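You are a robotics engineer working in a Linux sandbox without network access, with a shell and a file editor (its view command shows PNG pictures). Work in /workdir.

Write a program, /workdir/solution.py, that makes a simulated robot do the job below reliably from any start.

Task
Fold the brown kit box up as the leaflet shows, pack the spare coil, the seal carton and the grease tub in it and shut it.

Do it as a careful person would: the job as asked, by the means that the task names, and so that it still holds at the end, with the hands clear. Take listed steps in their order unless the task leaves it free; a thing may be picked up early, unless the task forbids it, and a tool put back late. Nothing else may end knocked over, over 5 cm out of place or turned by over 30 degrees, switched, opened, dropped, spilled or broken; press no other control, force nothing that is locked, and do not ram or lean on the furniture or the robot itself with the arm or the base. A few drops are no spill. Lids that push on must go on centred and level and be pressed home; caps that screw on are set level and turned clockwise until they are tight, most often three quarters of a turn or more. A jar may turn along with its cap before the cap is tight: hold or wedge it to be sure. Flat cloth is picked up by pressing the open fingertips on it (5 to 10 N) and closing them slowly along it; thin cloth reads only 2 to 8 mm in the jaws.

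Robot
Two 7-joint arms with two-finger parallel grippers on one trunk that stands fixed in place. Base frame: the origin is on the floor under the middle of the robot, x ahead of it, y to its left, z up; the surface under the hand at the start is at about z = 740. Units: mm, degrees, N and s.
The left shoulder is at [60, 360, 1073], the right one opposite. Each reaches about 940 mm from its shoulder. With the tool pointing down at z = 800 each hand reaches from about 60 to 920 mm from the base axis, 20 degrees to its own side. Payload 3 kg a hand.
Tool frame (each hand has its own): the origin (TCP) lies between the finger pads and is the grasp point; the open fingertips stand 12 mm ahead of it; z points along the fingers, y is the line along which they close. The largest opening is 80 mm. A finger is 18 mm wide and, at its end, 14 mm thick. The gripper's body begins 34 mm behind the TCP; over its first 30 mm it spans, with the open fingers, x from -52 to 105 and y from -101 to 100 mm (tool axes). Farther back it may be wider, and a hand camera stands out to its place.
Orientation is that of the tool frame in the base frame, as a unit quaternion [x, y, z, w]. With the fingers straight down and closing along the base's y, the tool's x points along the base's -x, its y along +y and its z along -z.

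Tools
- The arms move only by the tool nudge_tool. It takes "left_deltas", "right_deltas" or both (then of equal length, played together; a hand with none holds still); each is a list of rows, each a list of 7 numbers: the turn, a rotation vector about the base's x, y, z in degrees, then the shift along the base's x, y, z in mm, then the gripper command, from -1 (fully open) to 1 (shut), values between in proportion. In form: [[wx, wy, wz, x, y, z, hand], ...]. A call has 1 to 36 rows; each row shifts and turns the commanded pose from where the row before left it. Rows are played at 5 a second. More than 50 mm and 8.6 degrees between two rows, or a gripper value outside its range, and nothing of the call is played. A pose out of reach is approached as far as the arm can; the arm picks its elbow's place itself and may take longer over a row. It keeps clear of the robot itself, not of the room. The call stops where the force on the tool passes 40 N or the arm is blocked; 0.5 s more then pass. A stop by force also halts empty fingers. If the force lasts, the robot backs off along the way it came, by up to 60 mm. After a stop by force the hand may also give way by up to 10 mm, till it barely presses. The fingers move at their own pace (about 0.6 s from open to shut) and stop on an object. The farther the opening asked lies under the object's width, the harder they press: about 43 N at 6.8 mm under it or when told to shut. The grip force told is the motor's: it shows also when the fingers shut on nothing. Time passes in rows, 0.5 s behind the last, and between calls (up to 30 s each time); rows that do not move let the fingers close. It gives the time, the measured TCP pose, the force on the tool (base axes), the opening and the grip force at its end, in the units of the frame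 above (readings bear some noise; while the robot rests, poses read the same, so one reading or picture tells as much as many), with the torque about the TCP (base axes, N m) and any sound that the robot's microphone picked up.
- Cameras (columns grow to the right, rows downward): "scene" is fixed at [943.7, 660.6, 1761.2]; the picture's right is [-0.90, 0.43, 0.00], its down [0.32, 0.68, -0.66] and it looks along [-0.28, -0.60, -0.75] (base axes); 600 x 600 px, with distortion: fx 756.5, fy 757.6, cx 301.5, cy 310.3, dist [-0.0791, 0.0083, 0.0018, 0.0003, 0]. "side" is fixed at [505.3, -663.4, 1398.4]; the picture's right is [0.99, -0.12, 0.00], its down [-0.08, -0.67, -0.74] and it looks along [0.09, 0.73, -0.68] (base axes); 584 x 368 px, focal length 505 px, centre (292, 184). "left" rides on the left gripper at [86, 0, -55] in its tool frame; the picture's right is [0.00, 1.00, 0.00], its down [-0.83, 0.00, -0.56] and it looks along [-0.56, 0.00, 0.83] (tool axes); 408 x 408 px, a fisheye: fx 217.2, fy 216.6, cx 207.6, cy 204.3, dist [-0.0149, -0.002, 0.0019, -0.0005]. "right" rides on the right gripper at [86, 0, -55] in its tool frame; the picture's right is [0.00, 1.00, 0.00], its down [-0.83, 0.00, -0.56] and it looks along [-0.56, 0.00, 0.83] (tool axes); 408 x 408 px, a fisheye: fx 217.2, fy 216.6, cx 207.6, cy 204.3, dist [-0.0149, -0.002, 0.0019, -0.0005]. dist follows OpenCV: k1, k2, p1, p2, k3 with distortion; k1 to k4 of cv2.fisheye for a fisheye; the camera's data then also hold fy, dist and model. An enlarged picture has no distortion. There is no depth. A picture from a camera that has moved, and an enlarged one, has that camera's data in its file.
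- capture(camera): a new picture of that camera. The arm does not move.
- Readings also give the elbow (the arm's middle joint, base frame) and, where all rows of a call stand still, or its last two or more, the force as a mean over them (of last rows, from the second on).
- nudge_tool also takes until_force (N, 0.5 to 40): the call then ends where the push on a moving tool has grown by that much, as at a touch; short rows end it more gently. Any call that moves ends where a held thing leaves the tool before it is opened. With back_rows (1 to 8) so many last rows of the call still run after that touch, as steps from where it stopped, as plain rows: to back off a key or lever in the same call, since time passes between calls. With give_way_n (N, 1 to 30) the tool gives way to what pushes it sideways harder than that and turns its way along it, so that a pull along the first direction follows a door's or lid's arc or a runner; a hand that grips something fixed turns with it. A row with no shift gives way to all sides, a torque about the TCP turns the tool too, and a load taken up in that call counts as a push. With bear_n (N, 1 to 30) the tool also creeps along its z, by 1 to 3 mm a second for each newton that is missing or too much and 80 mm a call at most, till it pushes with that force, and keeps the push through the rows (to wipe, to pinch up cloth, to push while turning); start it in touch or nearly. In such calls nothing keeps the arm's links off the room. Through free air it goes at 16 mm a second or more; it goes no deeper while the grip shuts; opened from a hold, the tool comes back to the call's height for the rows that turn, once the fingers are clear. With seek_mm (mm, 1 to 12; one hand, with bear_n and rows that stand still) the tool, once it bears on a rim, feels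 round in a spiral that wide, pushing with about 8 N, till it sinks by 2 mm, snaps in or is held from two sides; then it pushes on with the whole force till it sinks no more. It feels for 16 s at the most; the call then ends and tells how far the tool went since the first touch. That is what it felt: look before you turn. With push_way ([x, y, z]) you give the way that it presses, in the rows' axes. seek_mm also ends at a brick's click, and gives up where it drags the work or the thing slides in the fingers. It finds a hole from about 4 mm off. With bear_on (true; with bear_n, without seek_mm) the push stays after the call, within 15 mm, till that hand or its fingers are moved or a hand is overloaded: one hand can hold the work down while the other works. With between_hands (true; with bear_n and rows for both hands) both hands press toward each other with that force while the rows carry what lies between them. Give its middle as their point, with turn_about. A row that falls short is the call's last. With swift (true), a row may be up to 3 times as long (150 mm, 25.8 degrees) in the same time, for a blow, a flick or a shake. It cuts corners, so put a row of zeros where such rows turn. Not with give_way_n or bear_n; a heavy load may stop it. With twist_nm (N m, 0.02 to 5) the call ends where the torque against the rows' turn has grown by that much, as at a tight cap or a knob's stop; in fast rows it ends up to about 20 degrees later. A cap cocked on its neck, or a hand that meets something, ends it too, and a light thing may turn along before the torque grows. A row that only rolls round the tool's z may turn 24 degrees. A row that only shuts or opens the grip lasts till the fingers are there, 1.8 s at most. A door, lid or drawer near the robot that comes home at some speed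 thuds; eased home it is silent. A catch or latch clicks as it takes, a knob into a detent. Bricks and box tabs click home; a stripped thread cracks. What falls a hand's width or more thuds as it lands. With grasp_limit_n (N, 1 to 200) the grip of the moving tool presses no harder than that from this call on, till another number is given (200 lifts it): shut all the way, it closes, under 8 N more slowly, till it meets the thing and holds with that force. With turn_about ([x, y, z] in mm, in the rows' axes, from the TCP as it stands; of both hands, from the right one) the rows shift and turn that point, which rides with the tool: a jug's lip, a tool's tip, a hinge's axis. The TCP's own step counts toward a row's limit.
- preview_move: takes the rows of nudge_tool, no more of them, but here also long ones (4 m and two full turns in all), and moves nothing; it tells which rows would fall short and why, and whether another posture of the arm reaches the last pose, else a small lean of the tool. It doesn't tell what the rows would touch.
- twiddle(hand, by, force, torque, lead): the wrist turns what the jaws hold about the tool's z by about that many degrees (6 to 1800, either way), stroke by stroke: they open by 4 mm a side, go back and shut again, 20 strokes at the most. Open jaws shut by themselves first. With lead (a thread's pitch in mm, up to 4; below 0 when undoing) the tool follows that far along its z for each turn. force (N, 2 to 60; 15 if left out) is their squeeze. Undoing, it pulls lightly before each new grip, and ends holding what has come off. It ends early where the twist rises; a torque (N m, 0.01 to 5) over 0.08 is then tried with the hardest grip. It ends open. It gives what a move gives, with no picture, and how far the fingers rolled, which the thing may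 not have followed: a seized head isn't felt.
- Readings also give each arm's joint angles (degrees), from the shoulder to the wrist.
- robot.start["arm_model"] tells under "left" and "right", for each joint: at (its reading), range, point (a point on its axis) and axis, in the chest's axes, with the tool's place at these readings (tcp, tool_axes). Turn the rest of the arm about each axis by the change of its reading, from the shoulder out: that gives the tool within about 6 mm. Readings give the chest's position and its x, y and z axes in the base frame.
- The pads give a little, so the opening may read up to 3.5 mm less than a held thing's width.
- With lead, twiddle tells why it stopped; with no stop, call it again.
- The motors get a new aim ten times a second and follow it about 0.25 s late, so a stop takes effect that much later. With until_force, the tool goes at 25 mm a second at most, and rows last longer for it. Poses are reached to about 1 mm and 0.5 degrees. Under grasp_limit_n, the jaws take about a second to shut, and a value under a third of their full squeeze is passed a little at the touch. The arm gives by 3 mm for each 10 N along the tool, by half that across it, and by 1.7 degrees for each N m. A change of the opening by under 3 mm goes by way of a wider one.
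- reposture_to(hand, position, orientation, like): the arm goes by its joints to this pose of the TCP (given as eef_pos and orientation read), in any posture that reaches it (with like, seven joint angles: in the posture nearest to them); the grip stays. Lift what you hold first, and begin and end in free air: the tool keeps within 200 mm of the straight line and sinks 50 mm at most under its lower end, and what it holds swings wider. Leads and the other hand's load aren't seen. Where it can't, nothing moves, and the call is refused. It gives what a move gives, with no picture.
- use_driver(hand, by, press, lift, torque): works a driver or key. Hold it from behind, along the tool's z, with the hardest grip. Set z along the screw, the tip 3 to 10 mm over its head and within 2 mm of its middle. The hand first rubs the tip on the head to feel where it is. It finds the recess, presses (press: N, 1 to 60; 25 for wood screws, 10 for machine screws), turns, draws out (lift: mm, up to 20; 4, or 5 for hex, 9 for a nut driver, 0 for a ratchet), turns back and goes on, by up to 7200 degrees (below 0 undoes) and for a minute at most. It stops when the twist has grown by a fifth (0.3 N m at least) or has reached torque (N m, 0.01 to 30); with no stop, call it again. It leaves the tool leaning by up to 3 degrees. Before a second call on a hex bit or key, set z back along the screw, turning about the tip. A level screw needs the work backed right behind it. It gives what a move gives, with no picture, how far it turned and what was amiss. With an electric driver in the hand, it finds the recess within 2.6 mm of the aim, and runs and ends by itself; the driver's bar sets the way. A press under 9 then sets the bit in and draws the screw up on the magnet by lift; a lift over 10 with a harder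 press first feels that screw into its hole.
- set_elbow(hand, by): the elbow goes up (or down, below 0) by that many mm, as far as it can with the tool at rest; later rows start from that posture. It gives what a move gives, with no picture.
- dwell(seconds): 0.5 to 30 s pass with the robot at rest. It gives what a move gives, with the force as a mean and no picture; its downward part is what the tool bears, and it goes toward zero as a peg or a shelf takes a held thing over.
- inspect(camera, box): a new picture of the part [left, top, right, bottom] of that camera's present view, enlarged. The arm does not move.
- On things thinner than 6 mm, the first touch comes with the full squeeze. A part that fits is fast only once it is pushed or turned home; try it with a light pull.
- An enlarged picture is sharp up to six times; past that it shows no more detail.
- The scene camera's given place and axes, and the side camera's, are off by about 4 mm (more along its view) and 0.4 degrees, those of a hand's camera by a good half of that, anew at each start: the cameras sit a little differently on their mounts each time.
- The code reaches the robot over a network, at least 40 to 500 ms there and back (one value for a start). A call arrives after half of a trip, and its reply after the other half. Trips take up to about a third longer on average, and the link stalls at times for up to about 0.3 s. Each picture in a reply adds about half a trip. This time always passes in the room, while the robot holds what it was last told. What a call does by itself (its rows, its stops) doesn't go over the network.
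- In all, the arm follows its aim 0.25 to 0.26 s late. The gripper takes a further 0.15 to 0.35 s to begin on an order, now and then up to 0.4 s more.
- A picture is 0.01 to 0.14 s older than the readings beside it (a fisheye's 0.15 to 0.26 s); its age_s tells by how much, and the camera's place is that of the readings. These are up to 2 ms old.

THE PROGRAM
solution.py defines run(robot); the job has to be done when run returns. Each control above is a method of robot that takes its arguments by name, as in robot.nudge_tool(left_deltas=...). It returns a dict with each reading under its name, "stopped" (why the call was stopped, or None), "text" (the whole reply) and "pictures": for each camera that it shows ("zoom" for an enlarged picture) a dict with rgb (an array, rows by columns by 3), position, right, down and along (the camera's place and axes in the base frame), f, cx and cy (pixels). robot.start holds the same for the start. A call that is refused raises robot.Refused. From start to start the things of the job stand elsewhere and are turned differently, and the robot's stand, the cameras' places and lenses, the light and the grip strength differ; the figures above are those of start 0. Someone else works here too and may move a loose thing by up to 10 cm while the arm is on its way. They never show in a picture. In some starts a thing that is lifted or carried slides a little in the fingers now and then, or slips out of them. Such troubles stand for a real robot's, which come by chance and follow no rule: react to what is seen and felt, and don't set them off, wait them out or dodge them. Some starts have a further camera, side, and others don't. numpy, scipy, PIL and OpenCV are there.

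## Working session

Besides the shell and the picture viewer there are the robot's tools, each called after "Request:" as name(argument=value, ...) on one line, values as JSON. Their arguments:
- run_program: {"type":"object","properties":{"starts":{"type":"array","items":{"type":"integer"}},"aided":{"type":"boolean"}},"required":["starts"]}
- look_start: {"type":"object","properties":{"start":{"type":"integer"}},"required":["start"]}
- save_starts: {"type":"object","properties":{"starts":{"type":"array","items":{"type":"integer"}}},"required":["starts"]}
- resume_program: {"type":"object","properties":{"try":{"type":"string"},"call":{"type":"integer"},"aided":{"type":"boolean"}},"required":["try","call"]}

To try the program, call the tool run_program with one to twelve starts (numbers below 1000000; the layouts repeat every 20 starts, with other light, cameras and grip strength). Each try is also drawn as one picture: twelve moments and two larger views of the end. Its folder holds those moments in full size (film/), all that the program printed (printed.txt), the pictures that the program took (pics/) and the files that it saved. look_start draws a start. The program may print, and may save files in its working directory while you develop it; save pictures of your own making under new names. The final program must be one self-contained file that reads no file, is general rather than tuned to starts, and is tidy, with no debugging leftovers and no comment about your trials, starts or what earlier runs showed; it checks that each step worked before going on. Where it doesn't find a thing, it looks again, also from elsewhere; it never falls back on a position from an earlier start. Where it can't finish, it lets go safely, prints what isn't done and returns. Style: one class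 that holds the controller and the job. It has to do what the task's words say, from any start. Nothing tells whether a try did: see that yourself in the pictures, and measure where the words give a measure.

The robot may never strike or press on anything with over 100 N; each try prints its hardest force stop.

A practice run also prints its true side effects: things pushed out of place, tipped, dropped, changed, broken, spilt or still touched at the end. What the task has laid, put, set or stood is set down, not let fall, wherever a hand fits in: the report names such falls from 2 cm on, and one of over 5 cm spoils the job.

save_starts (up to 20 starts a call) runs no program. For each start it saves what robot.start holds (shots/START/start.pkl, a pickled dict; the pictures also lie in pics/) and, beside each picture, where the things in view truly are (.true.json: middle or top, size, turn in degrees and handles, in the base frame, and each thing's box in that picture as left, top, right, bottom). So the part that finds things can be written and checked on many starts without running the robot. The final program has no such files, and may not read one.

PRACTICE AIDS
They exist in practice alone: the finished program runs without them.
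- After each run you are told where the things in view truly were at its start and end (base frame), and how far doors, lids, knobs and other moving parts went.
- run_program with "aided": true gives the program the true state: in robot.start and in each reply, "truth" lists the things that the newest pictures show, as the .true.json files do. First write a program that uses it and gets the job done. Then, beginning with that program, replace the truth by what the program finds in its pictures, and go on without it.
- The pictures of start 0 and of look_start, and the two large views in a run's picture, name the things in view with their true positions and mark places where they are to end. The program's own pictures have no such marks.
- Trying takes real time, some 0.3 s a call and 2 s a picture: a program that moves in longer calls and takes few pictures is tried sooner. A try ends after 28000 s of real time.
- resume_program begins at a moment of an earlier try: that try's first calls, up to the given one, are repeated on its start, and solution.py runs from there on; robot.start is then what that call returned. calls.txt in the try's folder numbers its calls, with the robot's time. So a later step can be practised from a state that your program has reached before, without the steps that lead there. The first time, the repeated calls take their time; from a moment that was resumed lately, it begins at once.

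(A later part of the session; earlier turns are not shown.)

View /tmp/m.png

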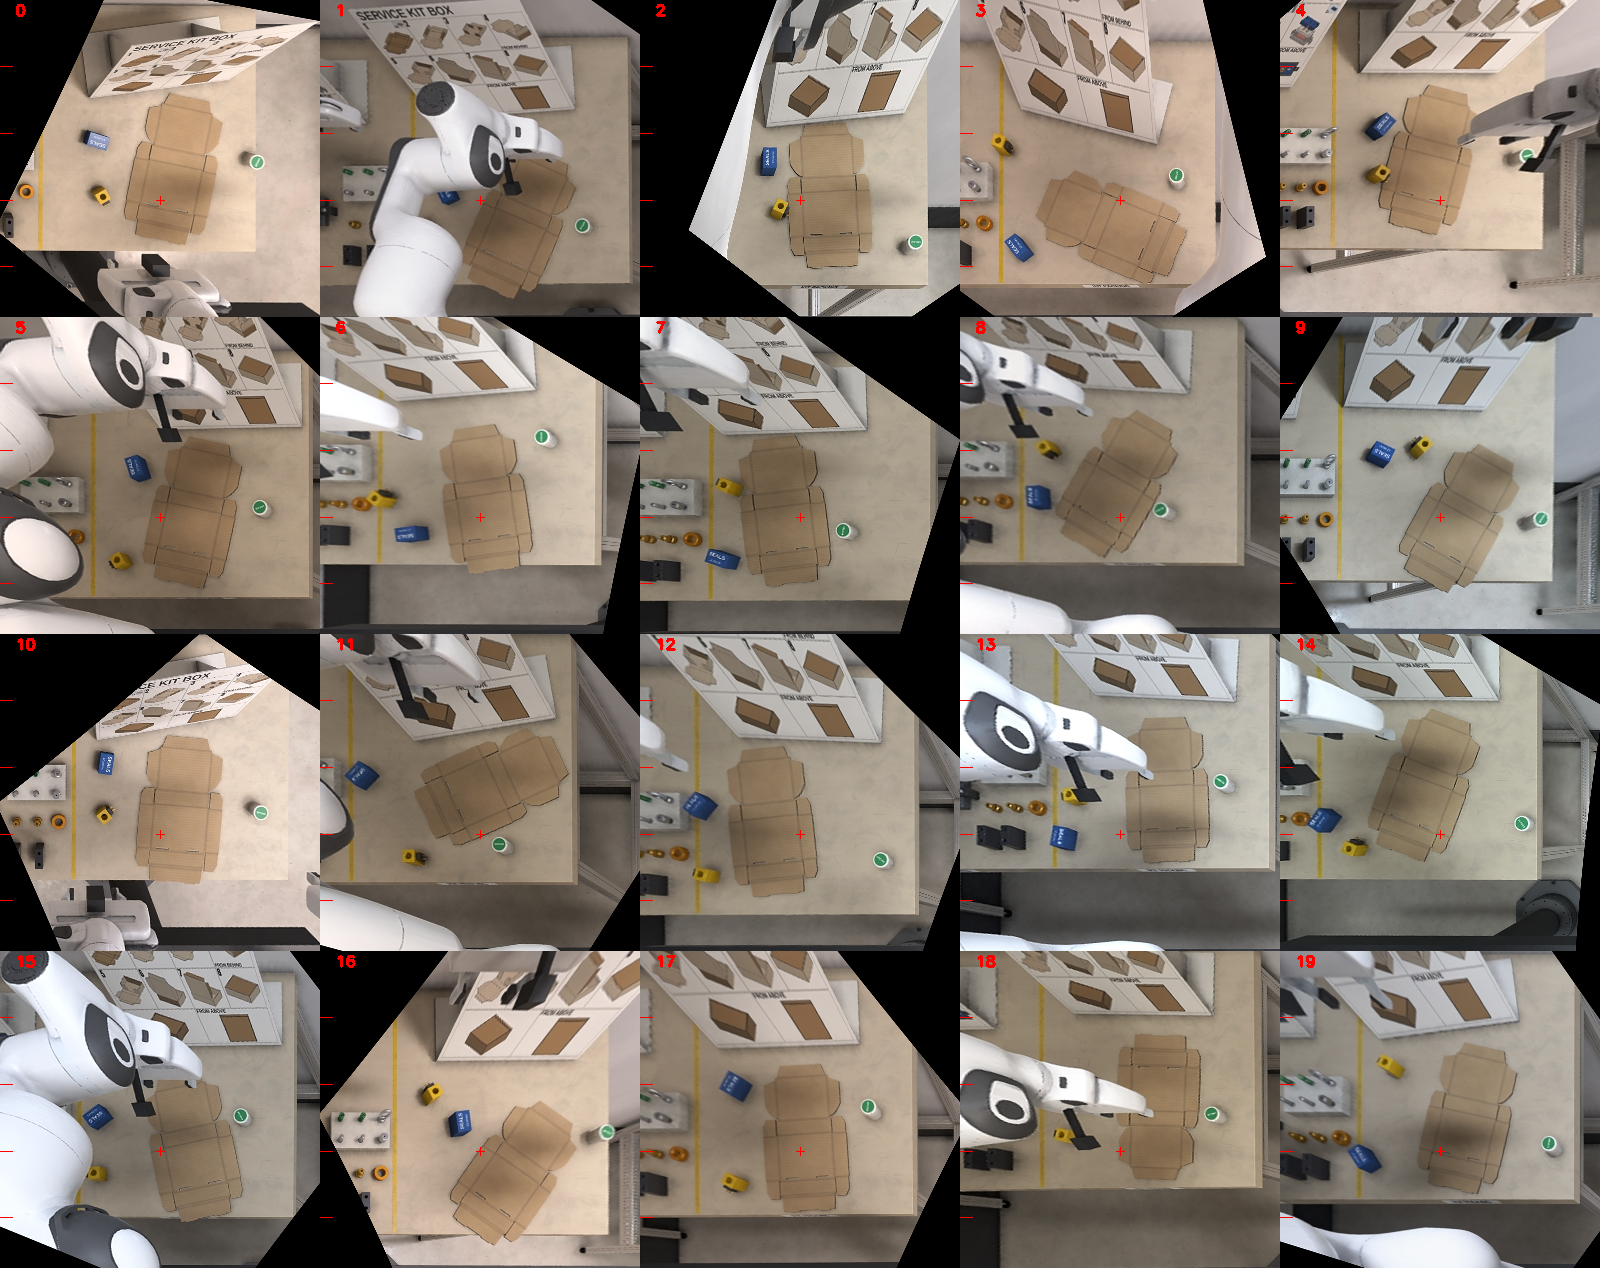

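View /workdir/runs/004_start0/leaf.png

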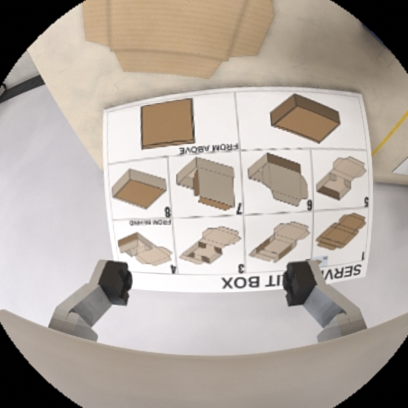

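```bash
cd /workdir; grep -l -- "-58" runs/*/solution.py | tail -4; f=$(grep -l -- "-58" runs/*/solution.py | tail -1); grep -n -B8 -A8 -- "-58" $f | cut -c1-220; grep -h -E "^(grease|spare|seal)" runs/*/log.txt | cut -c1-120 | tail -4; python3 -c "
import pickle
for n in ('topz0','leaf1','top0'):
    p=pickle.load(open('runs/004_start0/%s.pkl'%n,'rb')); p=p[0] if isinstance(p,tuple) else p
    print({a:(b if a!='rgb' else b.shape) for a,b in p.items()})
"; d=$(grep -l "^lid 45\|^bw " runs/*/log.txt | tail -1); echo $d; grep -E "^(bw|lid|lowered|flap|wing)" $d | cut -c1-170; python3 - <<'E'
import json
print(sorted({t['name'] for i in range(20) for f in ('scene',) for t in json.load(open(f'shots/{i}/pics/000_{f}.true.json'))['things']}))
E
```

```text
runs/035_start0/solution.py
runs/036_start20/solution.py
runs/037_start0/solution.py
runs/037_start20/solution.py
307-    b.travel(z=220,left=reared(P(44,80),a)); b.mv(h,reared(P(44,14),a),step=8,still=1); b.mv(h,reared(P(0,14),a),still=5); b.show('pinched')
308-    b.mv(h,[reared(P(0,14),x) for x in np.linspace(a,0,14)[1:]],still=2); b.show('down')
309-    b.mv(h,P(34,14),still=4); b.up(h,120); b.travel(z=170,left=b.parkpose(h)); b.fix(); b.show('lowered')
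310-def lidpt(bw,lid,s,R,v=-20):
311-    e=lambda a: np.array([cs(a)[0],0,cs(a)[1]]); n=e(bw+lid-90)
312-    return at(np.array([69,v,1.4])+43.5*e(bw)+s*e(bw+lid)+1.4*n,R,0,edge(R,-n))
313-def close1(b):
314-    h,k='right','left'; R=ori(0,35,0)
315:    b.hold(k,(-58,15),ori(180,25,180),40,20,z=46.3); b.fix(); b.show('held')
316-    b.travel(z=200,right=lidpt(32,0,108,R))
317-    b.mv(h,[lidpt(a,0,108,R) for a in range(36,91,6)],step=10,still=2); b.show('bw')
318-    for a in range(10,51,10):
319-        b.mv(h,[lidpt(90,x,108-x*.3,R) for x in (a-5,a)],step=5,still=2); b.show('lid',a)
320-    b.zoom('scene','c1',(0,0,50),150)
321-    b.up(k,70); b.mv(k,b.rel(k,[-60,60,20]),step=10); b.show('free')
322-    for a in range(55,91,5):
323-        b.mv(h,lidpt(90,a,93,R),step=3,still=2); b.show('lid',a)
seal carton 58.8 [ 0.  -0.7 -0.4] [-22.5  -0.3  11.7] | bw=38 | [-0.1  4.   1. ] -92 0 | [-0.6 -0.5  0.2] [-1.2 -0.3  0.
grease tub 43.5 [-0.3  0.3 -1.5] [ 31.2 -32.3  10.4] | bw=32 fw=14 l=-2 rlw=1 wt=2 | [0. 0. 1.] -95 0 | [-0.3  1.3 -0.2]
spare coil 52.2 [-0.7 -0.6  0.5] [34.2 32.6  7.8] | bw=31 fw=14 l=-2 wt=2 | [-0.4  5.   1. ] -95 0 | [-0.2 -0.2  0.1] [ 
seal carton 59.0 [ 0.7 -0.3  0.3] [-21.2  -0.4  11.6] | bw=31 fw=14 l=-2 wt=2 | [0.5 6.1 1. ] -95 0 | [0.2 1.1 0.1] [ 0.
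{'position': array([441.7, -14.2, 932.1]), 'right': array([0.1952, 0.9807, 0.0053]), 'down': array([ 9.807e-01, -1.952e-01, -1.000e-04]), 'along': array([ 9.0e-04,  5.2e-03, -1.0e+00]), 'f': 277.3, 'cx': 205.2, 'cy': 316.5, 'age_s': 0.213, 'rgb': (408, 408, 3)}
{'position': array([ 660.8,  -30.1, 1010.2]), 'right': array([-0.0038,  1.    , -0.0019]), 'down': array([0.4011, 0.0033, 0.916 ]), 'along': array([ 0.916 ,  0.0027, -0.4011]), 'f': 821.7, 'cx': 69.6, 'cy': 222.0, 'age_s': 0.227, 'rgb': (408, 408, 3)}
{'position': array([441.6, -14.1, 932.2]), 'right': array([0.1955, 0.9807, 0.0056]), 'down': array([ 9.807e-01, -1.955e-01, -1.000e-04]), 'along': array([ 9.0e-04,  5.5e-03, -1.0e+00]), 'f': 217.2, 'cx': 207.6, 'cy': 204.3, 'fy': 216.6, 'dist': array([-0.0149, -0.002 ,  0.0019, -0.0005]), 'model': 'fisheye', 'age_s': 0.209, 'rgb': (408, 408, 3)}
runs/038_start40/log.txt
wing | rlw=1 | [0. 0. 1.] -91 0 | [0.5 0.1 0.1] [-0.9 -0.2 -1.1]
wing | rlw=1 | [0. 0. 1.] -94 0 | [ 0.1 -0.1 -0.5] [-0.1  0.1  0.3] errl[ 2.1 -1.8  0.7]
flap | rlw=1 | [0. 0. 1.] -95 0 | [ 0.6 -0.1 -0.3] [ 0.   0.  -0.1] errl[ 3.1 -1.1  1.2]
lowered | rlw=1 | [0. 0. 1.] -95 0 | [0.3 0.3 0.2] [-0.1 -0.3 -0.5] errl[ 1.3 -2.9 -0.4]
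bw 50 | fw=14 l=-3 lf=57 rlw=1 wt=2 | [-0.9 -1.1  1. ] -95 0 | [-0.2  0.6 -0.6] [-0.4 -0.2 -0.2]
bw 70 | bw=28 fw=14 l=-3 lf=57 wt=2 | [-0.9 -1.1  1. ] -95 0 | [-0.1  0.4  0.2] [-0.6 -0.1 -1. ]
bw 90 | bw=25 fw=14 lfe=118 l=-2 lf=83 rfe=117 wt=2 | [-30.   -1.6   2. ] -95 0 | [-1.1 -0.1  0.6] [0.5 0.4 0.3]
lid 20 | bw=22 fw=14 lfe=133 l=-2 lf=83 wt=2 | [-56.   -2.9   1. ] -94 0 | [ 0.8 -0.4 -0.1] [-0.6  0.7 -0.1]
lid 40 | bw=30 fw=16 l=-2 lf=62 | [-81.3  -0.1  -4. ] -95 6 | [-0.2  0.7  0. ] [0.4 0.3 0.3]
lid 60 | bw=32 l=-1 lf=68 rlw=1 | [-102.2   -1.9   -4. ] -94 5 | [-0.4 -0.3  0.2] [ 0.2 -0.3  0.3]
lid 66 | bw=35 l=-1 lf=62 rlw=1 | [-113.3   -1.9   -9. ] -91 2 | [ 0.8 -0.1 -1.2] [ 0.4 -1.  -0.8]
lid 82 | bw=32 l=-2 lf=82 rlw=1 | [-115.3   -1.1  -10. ] -91 3 | [ 0.  -0.3 -0.6] [0.7 1.4 1.4]
lid 86 | bw=31 l=-3 lf=87 rlw=1 | [-115.3   -1.1  -10. ] -91 3 | [ 0.4  1.  -0.1] [1.  0.6 1.1]
lid 90 | bw=30 l=-5 lf=89 rlw=1 | [-116.3   -1.1  -13. ] -91 4 | [ 0.2 -0.6 -0.3] [1.9 1.9 2. ]
lid 93 | bw=29 l=-6 lf=91 rlw=1 | [-117.3   -2.2  -14. ] -91 5 | [-0.7  0.3 -0.5] [3.2 0.7 2.2]
['brown kit box', 'brown kit box back wall', 'brown kit box front wall', 'brown kit box inner wall', 'brown kit box inside', 'brown kit box left back ear', 'brown kit box left front ear', 'brown kit box left lid wing', 'brown kit box left side', 'brown kit box lid', 'brown kit box lid flap', 'brown kit box right back ear', 'brown kit box right front ear', 'brown kit box right lid wing', 'brown kit box right side', 'brown kit box wall top', 'core insert', 'grease tub', 'guide pillar', 'leaflet', 'lifting eye', 'locating ring', 'pin holder', 'return spring', 'seal carton', 'spacer block', 'spare coil', 'sprue bush']
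```

```bash
cd /workdir; grep -h -n -B7 -A7 -- "-65,-58" runs/*/solution.py | cut -c1-200 | tail -18; grep -h "click" runs/03*/log.txt runs/02*/log.txt | cut -c1-200 | tail -6; grep -h -A6 "^pinch " runs/038_start0/log.txt | cut -c1-170 | tail -8; grep -h "^!!" runs/0[23]*/log.txt | sed 's/.*\] //' | cut -c1-170 | sort | uniq -c | sort -rn | head -12
```

```text
264-    p0,R0=b.cmd[h]; rows=[]
265-    for p,R,w in poses:
--
252-    for i in range(6):
253-        b.mv(h,b.rel(h,-1.5*Z),step=.5,still=2); b.show('push',b.P(h),W())
254-        if b.F(h)[2]>28: break
255-    b.zoom('scene','f1',(-40,0,20),130)
256-    if abs(b.T().get('wall top',{'now':0})['now']-90)>5:
257-        b.mv(h,b.rel(h,2*Z),step=.5,still=2,grasp_limit_n=9)
258-        R=ori(-90,12,-90)
259:        b.travel(**{k:low((-65,-120,70),R)}); b.mv(k,low((-65,-58,56),R),step=8); 
260-        for n in (4,10,20,30): b.creep(k,-Z,n,12,.3,2); b.show('top',n,b.P(k))
261-        b.up(k); b.park(k)
262-    b.mv(h,b.rel(h,0*Z,30),still=4); b.show('open'); b.up(h); b.park(h,k); b.fix(); b.show('end')
263-    b.zoom('scene','f2',(-40,0,20),130)
264-def reared(pose,a):
265-    p,R,w=pose; c=np.array([69,0,1.4]); return (c+ry(a)@(p-c),ry(a)@R,w)
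266-def fix2(b):
push [-63.5  42.1   9.5] 9.1 | fw=90 iw=100 lbe=84 lfe=90 ls=90 rbe=84 rfe=90 rs=90 wt=80 | [ 2.3 -3.8  2. ] -95 0 | [ 0.1  2.4 15.4] [0.2 0.2 0.4] errr[2.8 1.4 5.9] heard: click, click
push [-63.8  42.1   9.9] 9.2 | fw=90 iw=100 lbe=85 lfe=90 ls=90 rbe=84 rfe=90 rs=89 wt=80 | [2.  0.2 1. ] -97 0 | [-1.4  3.7 13.3] [ 0.1  0.2 -0.2] heard: click, click
push [-62.   42.4  11.6] 9.2 | fw=90 iw=100 lbe=85 lfe=90 ls=90 rbe=79 rfe=90 rs=90 wt=80 | [ 4.1 -0.6  2. ] -95 0 | [-5.2  4.5 25.1] [0.4 0.9 0.4] heard: click, click
push [-63.4  41.7   8.2] 9.4 | fw=90 iw=100 lbe=85 lfe=90 ls=90 rbe=84 rfe=90 rs=90 wt=80 | [2.  0.2 2. ] -97 0 | [-5.8  2.9 24.7] [ 0.  -0.1 -0.1] heard: click, click
push [-62.4  40.5   9.8] 9.4 | fw=90 iw=100 lbe=83 lfe=90 ls=91 rbe=82 rfe=90 rs=90 wt=80 | [ 3.2 -3.8  2. ] -93 0 | [-1.2  0.8 23.4] [ 0.  -0.6  0.8] heard: click, click
pinch 8.9 | fw=90 iw=109 lbe=83 lfe=90 ls=91 rbe=82 rfe=90 rs=90 wt=71 | [ 3.2 -2.8  1. ] -93 0 | [-1.1  1.3  3.9] [-0.9 -0.9 -0.4]
push [-63.4  41.4  11.3] 8.9 | fw=90 iw=109 lbe=83 lfe=90 ls=91 rbe=82 rfe=90 rs=90 wt=71 | [ 3.2 -2.8  1. ] -93 0 | [-1.9  2.3  8.8] [ 0.7 -0.1  0.2]
push [-62.5  40.7  11. ] 9.0 | fw=90 iw=108 lbe=83 lfe=90 ls=91 rbe=82 rfe=90 rs=90 wt=72 | [ 3.2 -3.8  1. ] -93 0 | [-3.9  3.2 17.1] [-0.3 -0.1  0.2]
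push [-62.5  40.5  10.2] 9.0 | fw=90 iw=103 lbe=83 lfe=90 ls=91 rbe=82 rfe=90 rs=90 wt=78 | [ 3.2 -3.8  2. ] -93 0 | [-2.   3.2 20.2] [-0.2 -0.7  1.1]
push [-62.4  40.5   9.8] 9.4 | fw=90 iw=100 lbe=83 lfe=90 ls=91 rbe=82 rfe=90 rs=90 wt=80 | [ 3.2 -3.8  2. ] -93 0 | [-1.2  0.8 23.4] [ 0.  -0.6  0.8] heard: click, click
open | fw=89 iw=99 lbe=83 lfe=90 ls=91 rbe=82 rfe=90 rs=90 wt=80 | [0. 0. 2.] -93 0 | [-0.5  0.5  0. ] [-0.6 -0.3 -0.3]
pinched |  | [1.  0.1 2. ] -93 0 | [-1.   0.3  0.3] [-0.5  0.7 -0.4]
      5 right hand out of reach, approached as far as the arm can: row 1 (row 1: the arm would meet the other arm; short by 4.0 mm and 0.0 degrees)
      3 right hand out of reach, approached as far as the arm can: row 2 (row 2: the arm would meet the other arm; short by 3.0 mm and 0.0 degrees)
      3 right hand out of reach, approached as far as the arm can: row 1 (row 1: the arm would meet the other arm; short by 25.0 mm and 7.0 degrees)
      2 right hand out of reach, approached as far as the arm can: row 21 (row 21: the arm would meet the other arm; short by 6.0 mm and 0.0 degrees)
      1 stopped in row 7 (right hand): the force on the tool passed its limit at 42 N (the readings are from after the stop); the commanded pose is now the measured one
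      1 stopped in row 4 (left hand): the force on the tool passed its limit at 40 N (the readings are from after the stop); the commanded pose is now the measured one
      1 stopped in row 3 (left hand): the force on the tool passed its limit at 43 N (the readings are from after the stop); the commanded pose is now the measured one
      1 stopped in row 3 (left hand): the force on the tool passed its limit at 40 N (the readings are from after the stop); the commanded pose is now the measured one
      1 stopped in row 2 (right hand): the force on the tool passed its limit at 40 N (the readings are from after the stop); the commanded pose is now the measured one
      1 stopped in row 2 (left hand): the held thing left the tool; the commanded pose is now the measured one
      1 stopped in row 16 (left hand): the force on the tool passed its limit at 40 N (the readings are from after the stop); the commanded pose is now the measured one
      1 stopped in row 11 (right hand): the force on the tool passed its limit at 40 N (the readings are from after the stop); the commanded pose is now the measured one
```

```bash
cd /workdir; f=$(grep -l -- "-65,-58" runs/*/solution.py | head -1); grep -n -B22 -- "-65,-58" $f | cut -c1-170 | head -18; grep -h -E "^(top |end )" runs/03[3-7]*/log.txt | cut -c1-170 | tail -10; grep -h -E "^(90|165|rel|rest|e90|etop|erel|edge|lift|touch|60|die|down) " runs/038_start20/log.txt | cut -c1-125 | head -44
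```

```text
236-    b.travel(**{h:D((-178,22),(-1,0))})
237-    P=lambda a: (-69-94*cs(a)[0]-1.4-5,max(22,94*cs(a)[1]-16))
238-    b.mv(h,[D(P(a),(-1,0)) for a in range(25,76,5)],step=6); b.show('75')
239-    for phi in range(0,151,15):
240-        b.mv(h,D(*inner(phi,max(22,30-phi/8)),t if phi<=105 else t*(150-phi)/45),step=3,still=2 if phi%45==0 else 0)
241-        if phi%45==0: b.show(phi,b.P(h))
242-    b.mv(h,at((-64,v,18),ori(90),w),step=2,still=2); b.show('down',b.P(h))
243-    b.up(k); b.park(k); b.show('free')
244-    b.mv(h,at((-64,v,10),ori(90),w),step=1,still=2); b.show('down',b.P(h))
245-    for w in (24,16,0):
246-        b.mv(h,at((-64,v,10),ori(90),w),still=4); b.show('pinch',w,W())
247-    for i in range(12):
248-        if W()<10.5: break
249-        b.wait(3); b.show('wait',W())
250-    b.mv(h,b.now(h),still=3,grasp_limit_n=12); b.show('light',W())
251-    for i in range(6):
252-        b.mv(h,b.rel(h,-1.5*Z),step=.5,still=2); b.show('push',b.P(h),W())
253-        if b.F(h)[2]>28: break
top 4 [-63.9 -57.4  50.1] | fw=90 iw=98 lbe=84 lfe=90 ls=90 rbe=84 rfe=90 rs=90 wt=82 | [ 2.3 -2.8  1. ] -95 0 | [-0.6 -1.6  9.4] [-0.5  0.4 -0.3]
top 10 [-63.9 -57.6  48.6] | fw=90 iw=98 lbe=84 lfe=90 ls=90 rbe=84 rfe=90 rs=90 wt=82 | [ 2.3 -2.8  1. ] -95 0 | [ 0.3 -1.   7.6] [0.2 0.3 9.2]
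top 20 [-63.4 -57.8  47.9] | fw=90 iw=94 lbe=84 lfe=90 ls=90 rbe=84 rfe=90 rs=90 wt=86 | [ 2.3 -2.8  2. ] -95 0 | [ 1.7 -0.6  5.3] [-2.8 -1.7 21.8]
top 30 [-63.4 -57.7  47.8] | fw=90 iw=93 lbe=84 lfe=90 ls=90 rbe=84 rfe=90 rs=90 wt=88 | [ 2.3 -2.8  2. ] -95 0 | [ 2.2 -1.   4. ] [-0.7 -1.2 27.6]
end | ls=90 rbe=84 rfe=90 rs=90 | [0. 0. 1.] -95 0 | [ 0.4 -0.9  0.1] [-0.9  0.2  0.6] errl[ 0.8  3.3 -0.6]
top 4 [-66.4 -58.6  48.6] | fw=90 iw=99 lbe=85 lfe=90 ls=90 rbe=84 rfe=90 rs=89 wt=81 | [2.  0.2 1. ] -97 0 | [-0.7  0.   5.5] [0.2 0.6 3.8]
top 10 [-66.  -58.3  48.3] | fw=90 iw=99 lbe=85 lfe=90 ls=90 rbe=84 rfe=90 rs=89 wt=81 | [2.  0.2 1. ] -97 0 | [1.7 0.  5. ] [-2.  -2.8 10. ]
top 20 [-65.8 -58.1  48.1] | fw=90 iw=99 lbe=85 lfe=90 ls=90 rbe=84 rfe=90 rs=89 wt=81 | [2.9 1.4 1. ] -97 0 | [1.3 1.2 2.8] [-2.4 -3.  22.2]
top 30 [-65.5 -58.   47.7] | fw=90 iw=97 lbe=85 lfe=90 ls=90 rbe=84 rfe=90 rs=89 wt=84 | [1.9 1.2 2. ] -97 0 | [2.2 1.5 1.8] [-2.5 -2.9 30. ]
end | ls=90 rbe=84 rfe=90 rs=89 | [0. 0. 2.] -97 0 | [-0.3  0.4  0.2] [0.9 0.1 0.5]
edge 41.2 0.5 10 |  | [1.9 1.2 1. ] -96 0 | [-4.9  4.9 25.8] [  0.1 -10.8   0.9] errr[ 1.7 -4.3 -0.2]
lift 6:11/-1 14:11/-2 22:12/-1 30:11/1 38:11/3 46:9/2 50:7/4 | rs=52 | [1.7 2.2 1. ] -97 0 | [-3.2  6.3 24.2] [ 2.  -6.5  3.6
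rest | rs=24 | [1.7 2.2 1. ] -97 0 | [-4.7  5.  25.1] [ 1.2 -0.2 -0.5] errl[ 2.7  1.5 10.4]
90 | rs=86 | [1.9 1.2 1. ] -97 0 | [-3.4  4.5 23.6] [ 0.4 -2.6  1.4] errl[ 2.9  1.4 10.4]
165 | rbe=-40 rfe=-40 rs=150 | [1.9 1.2 1. ] -97 0 | [-2.6  5.2 23.3] [-3.8 -7.5 17. ] errl[ 3.   1.4 10.4]
rel | rbe=-35 rfe=-34 rs=91 | [1.9 1.2 1. ] -97 0 | [-3.2  4.  23.3] [-0.3  1.4  0.5] errl[ 2.9  1.4 10.6]
edge 42.3 0.4 9 | rbe=-35 rfe=-34 rs=91 | [1.  0.1 1. ] -97 0 | [-1.2 12.4  1.6] [-2.4 -6.4 25.4] errl[-0.5  5.7  0.2]
lift 6:12/-1 14:11/-1 22:11/-1 30:11/1 38:9/2 46:9/4 50:8/4 | ls=54 rbe=-35 rfe=-34 rs=91 | [ 1.1 -0.9  1. ] -97 0 | [-0.7  8
rest | ls=25 rbe=-35 rfe=-34 rs=91 | [ 1.1 -0.9  1. ] -97 0 | [0.2 0.6 0.9] [-2.1 -6.8 25.3]
90 | ls=88 rbe=-35 rfe=-34 rs=91 | [1.  0.1 1. ] -97 0 | [0.6 3.4 1.1] [-2.7 -4.7 23.8]
165 | lbe=-46 lfe=-46 ls=152 rbe=-35 rfe=-34 rs=91 | [ 1.1 -0.9  1. ] -97 0 | [-4.9  8.7 15.2] [-2.5 -5.8 25. ]
rel | lbe=-36 lfe=-35 ls=92 rbe=-35 rfe=-34 rs=91 | [1.  0.1 1. ] -97 0 | [-0.1 -0.1 -1.2] [-1.9 -4.2 24.4]
e90 | lfe=88 ls=92 rbe=-35 | [0. 0. 2.] -97 0 | [-0.4  1.  -0.7] [-3.2 -2.3 18. ]
etop [-59.8  44.5  29.1] [165.7  -1.6   4.5] | lbe=-36 lfe=83 ls=90 | [21.7 -4.4  2. ] -98 0 | [-0.  -0.6 -0.5] [0.  0.5 1.6]
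erel | lbe=-36 lfe=56 rbe=-35 | [31.  -6.3  2. ] -98 0 | [0.8 0.1 0.2] [0.3 0.1 0.2] errr[ 7.8 -1.  10.7]
e90 | lbe=91 lfe=56 ls=92 rfe=-34 rs=91 | [0. 0. 2.] -98 0 | [1.6 0.6 0.2] [-3.1 -5.3 20. ]
etop [47.1 51.8 29.7] [-110.2   -1.     3.1] | lbe=150 lfe=56 ls=86 rfe=-34 rs=91 | [0. 0. 2.] -98 0 | [1.1 0.9 1.4] [-3.8 -5
erel | lbe=86 lfe=56 ls=84 rfe=-34 rs=91 | [0. 0. 2.] -98 0 | [0.6 0.4 0.3] [-1.8 -4.3 20.6]
e90 | lbe=86 rfe=89 rs=92 | [0. 0. 2.] -98 0 | [-3.9  2.  17.8] [-1.1 -0.2 -0.2]
etop [161.9   0.    4.3] [-48.2 -52.1  29.9] | lbe=86 rfe=153 rs=86 | [1.6 3.2 1. ] -99 0 | [ 1.9  2.5 16.5] [-1.   0.1 -0.2]
erel | lbe=86 rbe=-35 rfe=88 rs=85 | [1.6 3.2 2. ] -99 0 | [ 2.6  3.  16. ] [ 0.3  0.5 -0.1] errl[3.2 0.1 9.3]
e90 | lbe=86 lfe=56 rbe=90 rfe=88 rs=92 | [0. 0. 2.] -99 0 | [-5.   4.1 21.2] [ 1.9 -0.4 -0.2]
etop [-114.2   -0.2    3.2] [ 47.7 -52.   29.6] | lbe=86 lfe=56 ls=84 rbe=149 rfe=88 rs=87 | [0. 0. 2.] -99 0 | [-3.8  5.1 21
erel | lbe=86 lfe=56 ls=84 rbe=86 rfe=88 rs=85 | [0. 0. 2.] -99 0 | [-3.9  5.4 21. ] [-0.3 -0.5 -0.5]
edge 93.8 0.5 6 | lbe=86 lfe=56 ls=84 rbe=86 rfe=88 rs=85 | [0. 0. 1.] -99 0 | [-6.4  0.2  0.2] [-1.2 -3.  24. ]
lift 6:4/0 14:5/-1 22:3/-1 30:4/-0 38:0/-0 | fw=3 lbe=86 lfe=56 ls=80 rbe=86 rfe=88 rs=85 wt=-1 | [1.  0.2 1. ] -99 0 | [-0.4
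rest | fw=3 lbe=86 lfe=56 ls=80 rbe=86 rfe=88 rs=85 wt=-1 | [1.  0.2 1. ] -99 0 | [-0.5  0.3  0.1] [-0.7 -1.3 23.9]
touch 93.0 | fw=2 iw=-1 lbe=86 lfe=56 ls=80 rbe=86 rfe=88 rs=85 wt=-1 | [1.  0.2 1. ] -99 0 | [-5.9  1.   0.7] [ 0.8 -1.5 25.
60 | fw=22 iw=13 lbe=86 lfe=57 ls=78 rbe=86 rfe=88 rs=85 wt=48 | [2.  0.3 1. ] -99 0 | [-3.1  0.2  0.4] [ 1.9 -1.7 23.3]
rest | fw=5 lbe=86 lfe=56 ls=78 rbe=86 rfe=88 rs=85 wt=21 | [2.  0.3 1. ] -99 0 | [-0.5 -0.4  0.3] [ 1.6 -2.  24.3]
die 0 [-62.4  42.4  58.9] | fw=5 lfe=56 ls=78 rbe=86 rfe=88 wt=21 | [1.  0.2 2. ] -99 0 | [-0.6 -0.1 -0.3] [-5.1 -1.7 23. ]
die 60 [-57.9  41.9  42.5] | fw=5 lfe=52 ls=81 rbe=86 rfe=88 wt=21 | [1.  0.2 2. ] -99 0 | [ 0.2  0.5 -0.5] [-3.5 -1.9 22.3]
die 90 [-61.6  41.9  33.9] | fw=5 lfe=49 ls=81 rbe=86 rfe=88 wt=21 | [1.  0.2 2. ] -99 0 | [ 0.6 -0.6 -0.8] [-3.8 -1.8 22. ]
die 120 [-69.5  41.8  30.3] | fw=5 lfe=42 ls=81 rbe=86 rfe=88 wt=21 | [1.  0.2 2. ] -99 0 | [-0.1  0.6  0.1] [-4.  -1.5 21. ]
down [-63.6  41.8  17.1] | fw=5 lfe=42 ls=81 rbe=86 rfe=88 wt=21 | [1.  0.2 2. ] -99 0 | [-0.4  0.  -1. ] [-3.2 -2.4 22.2]
```

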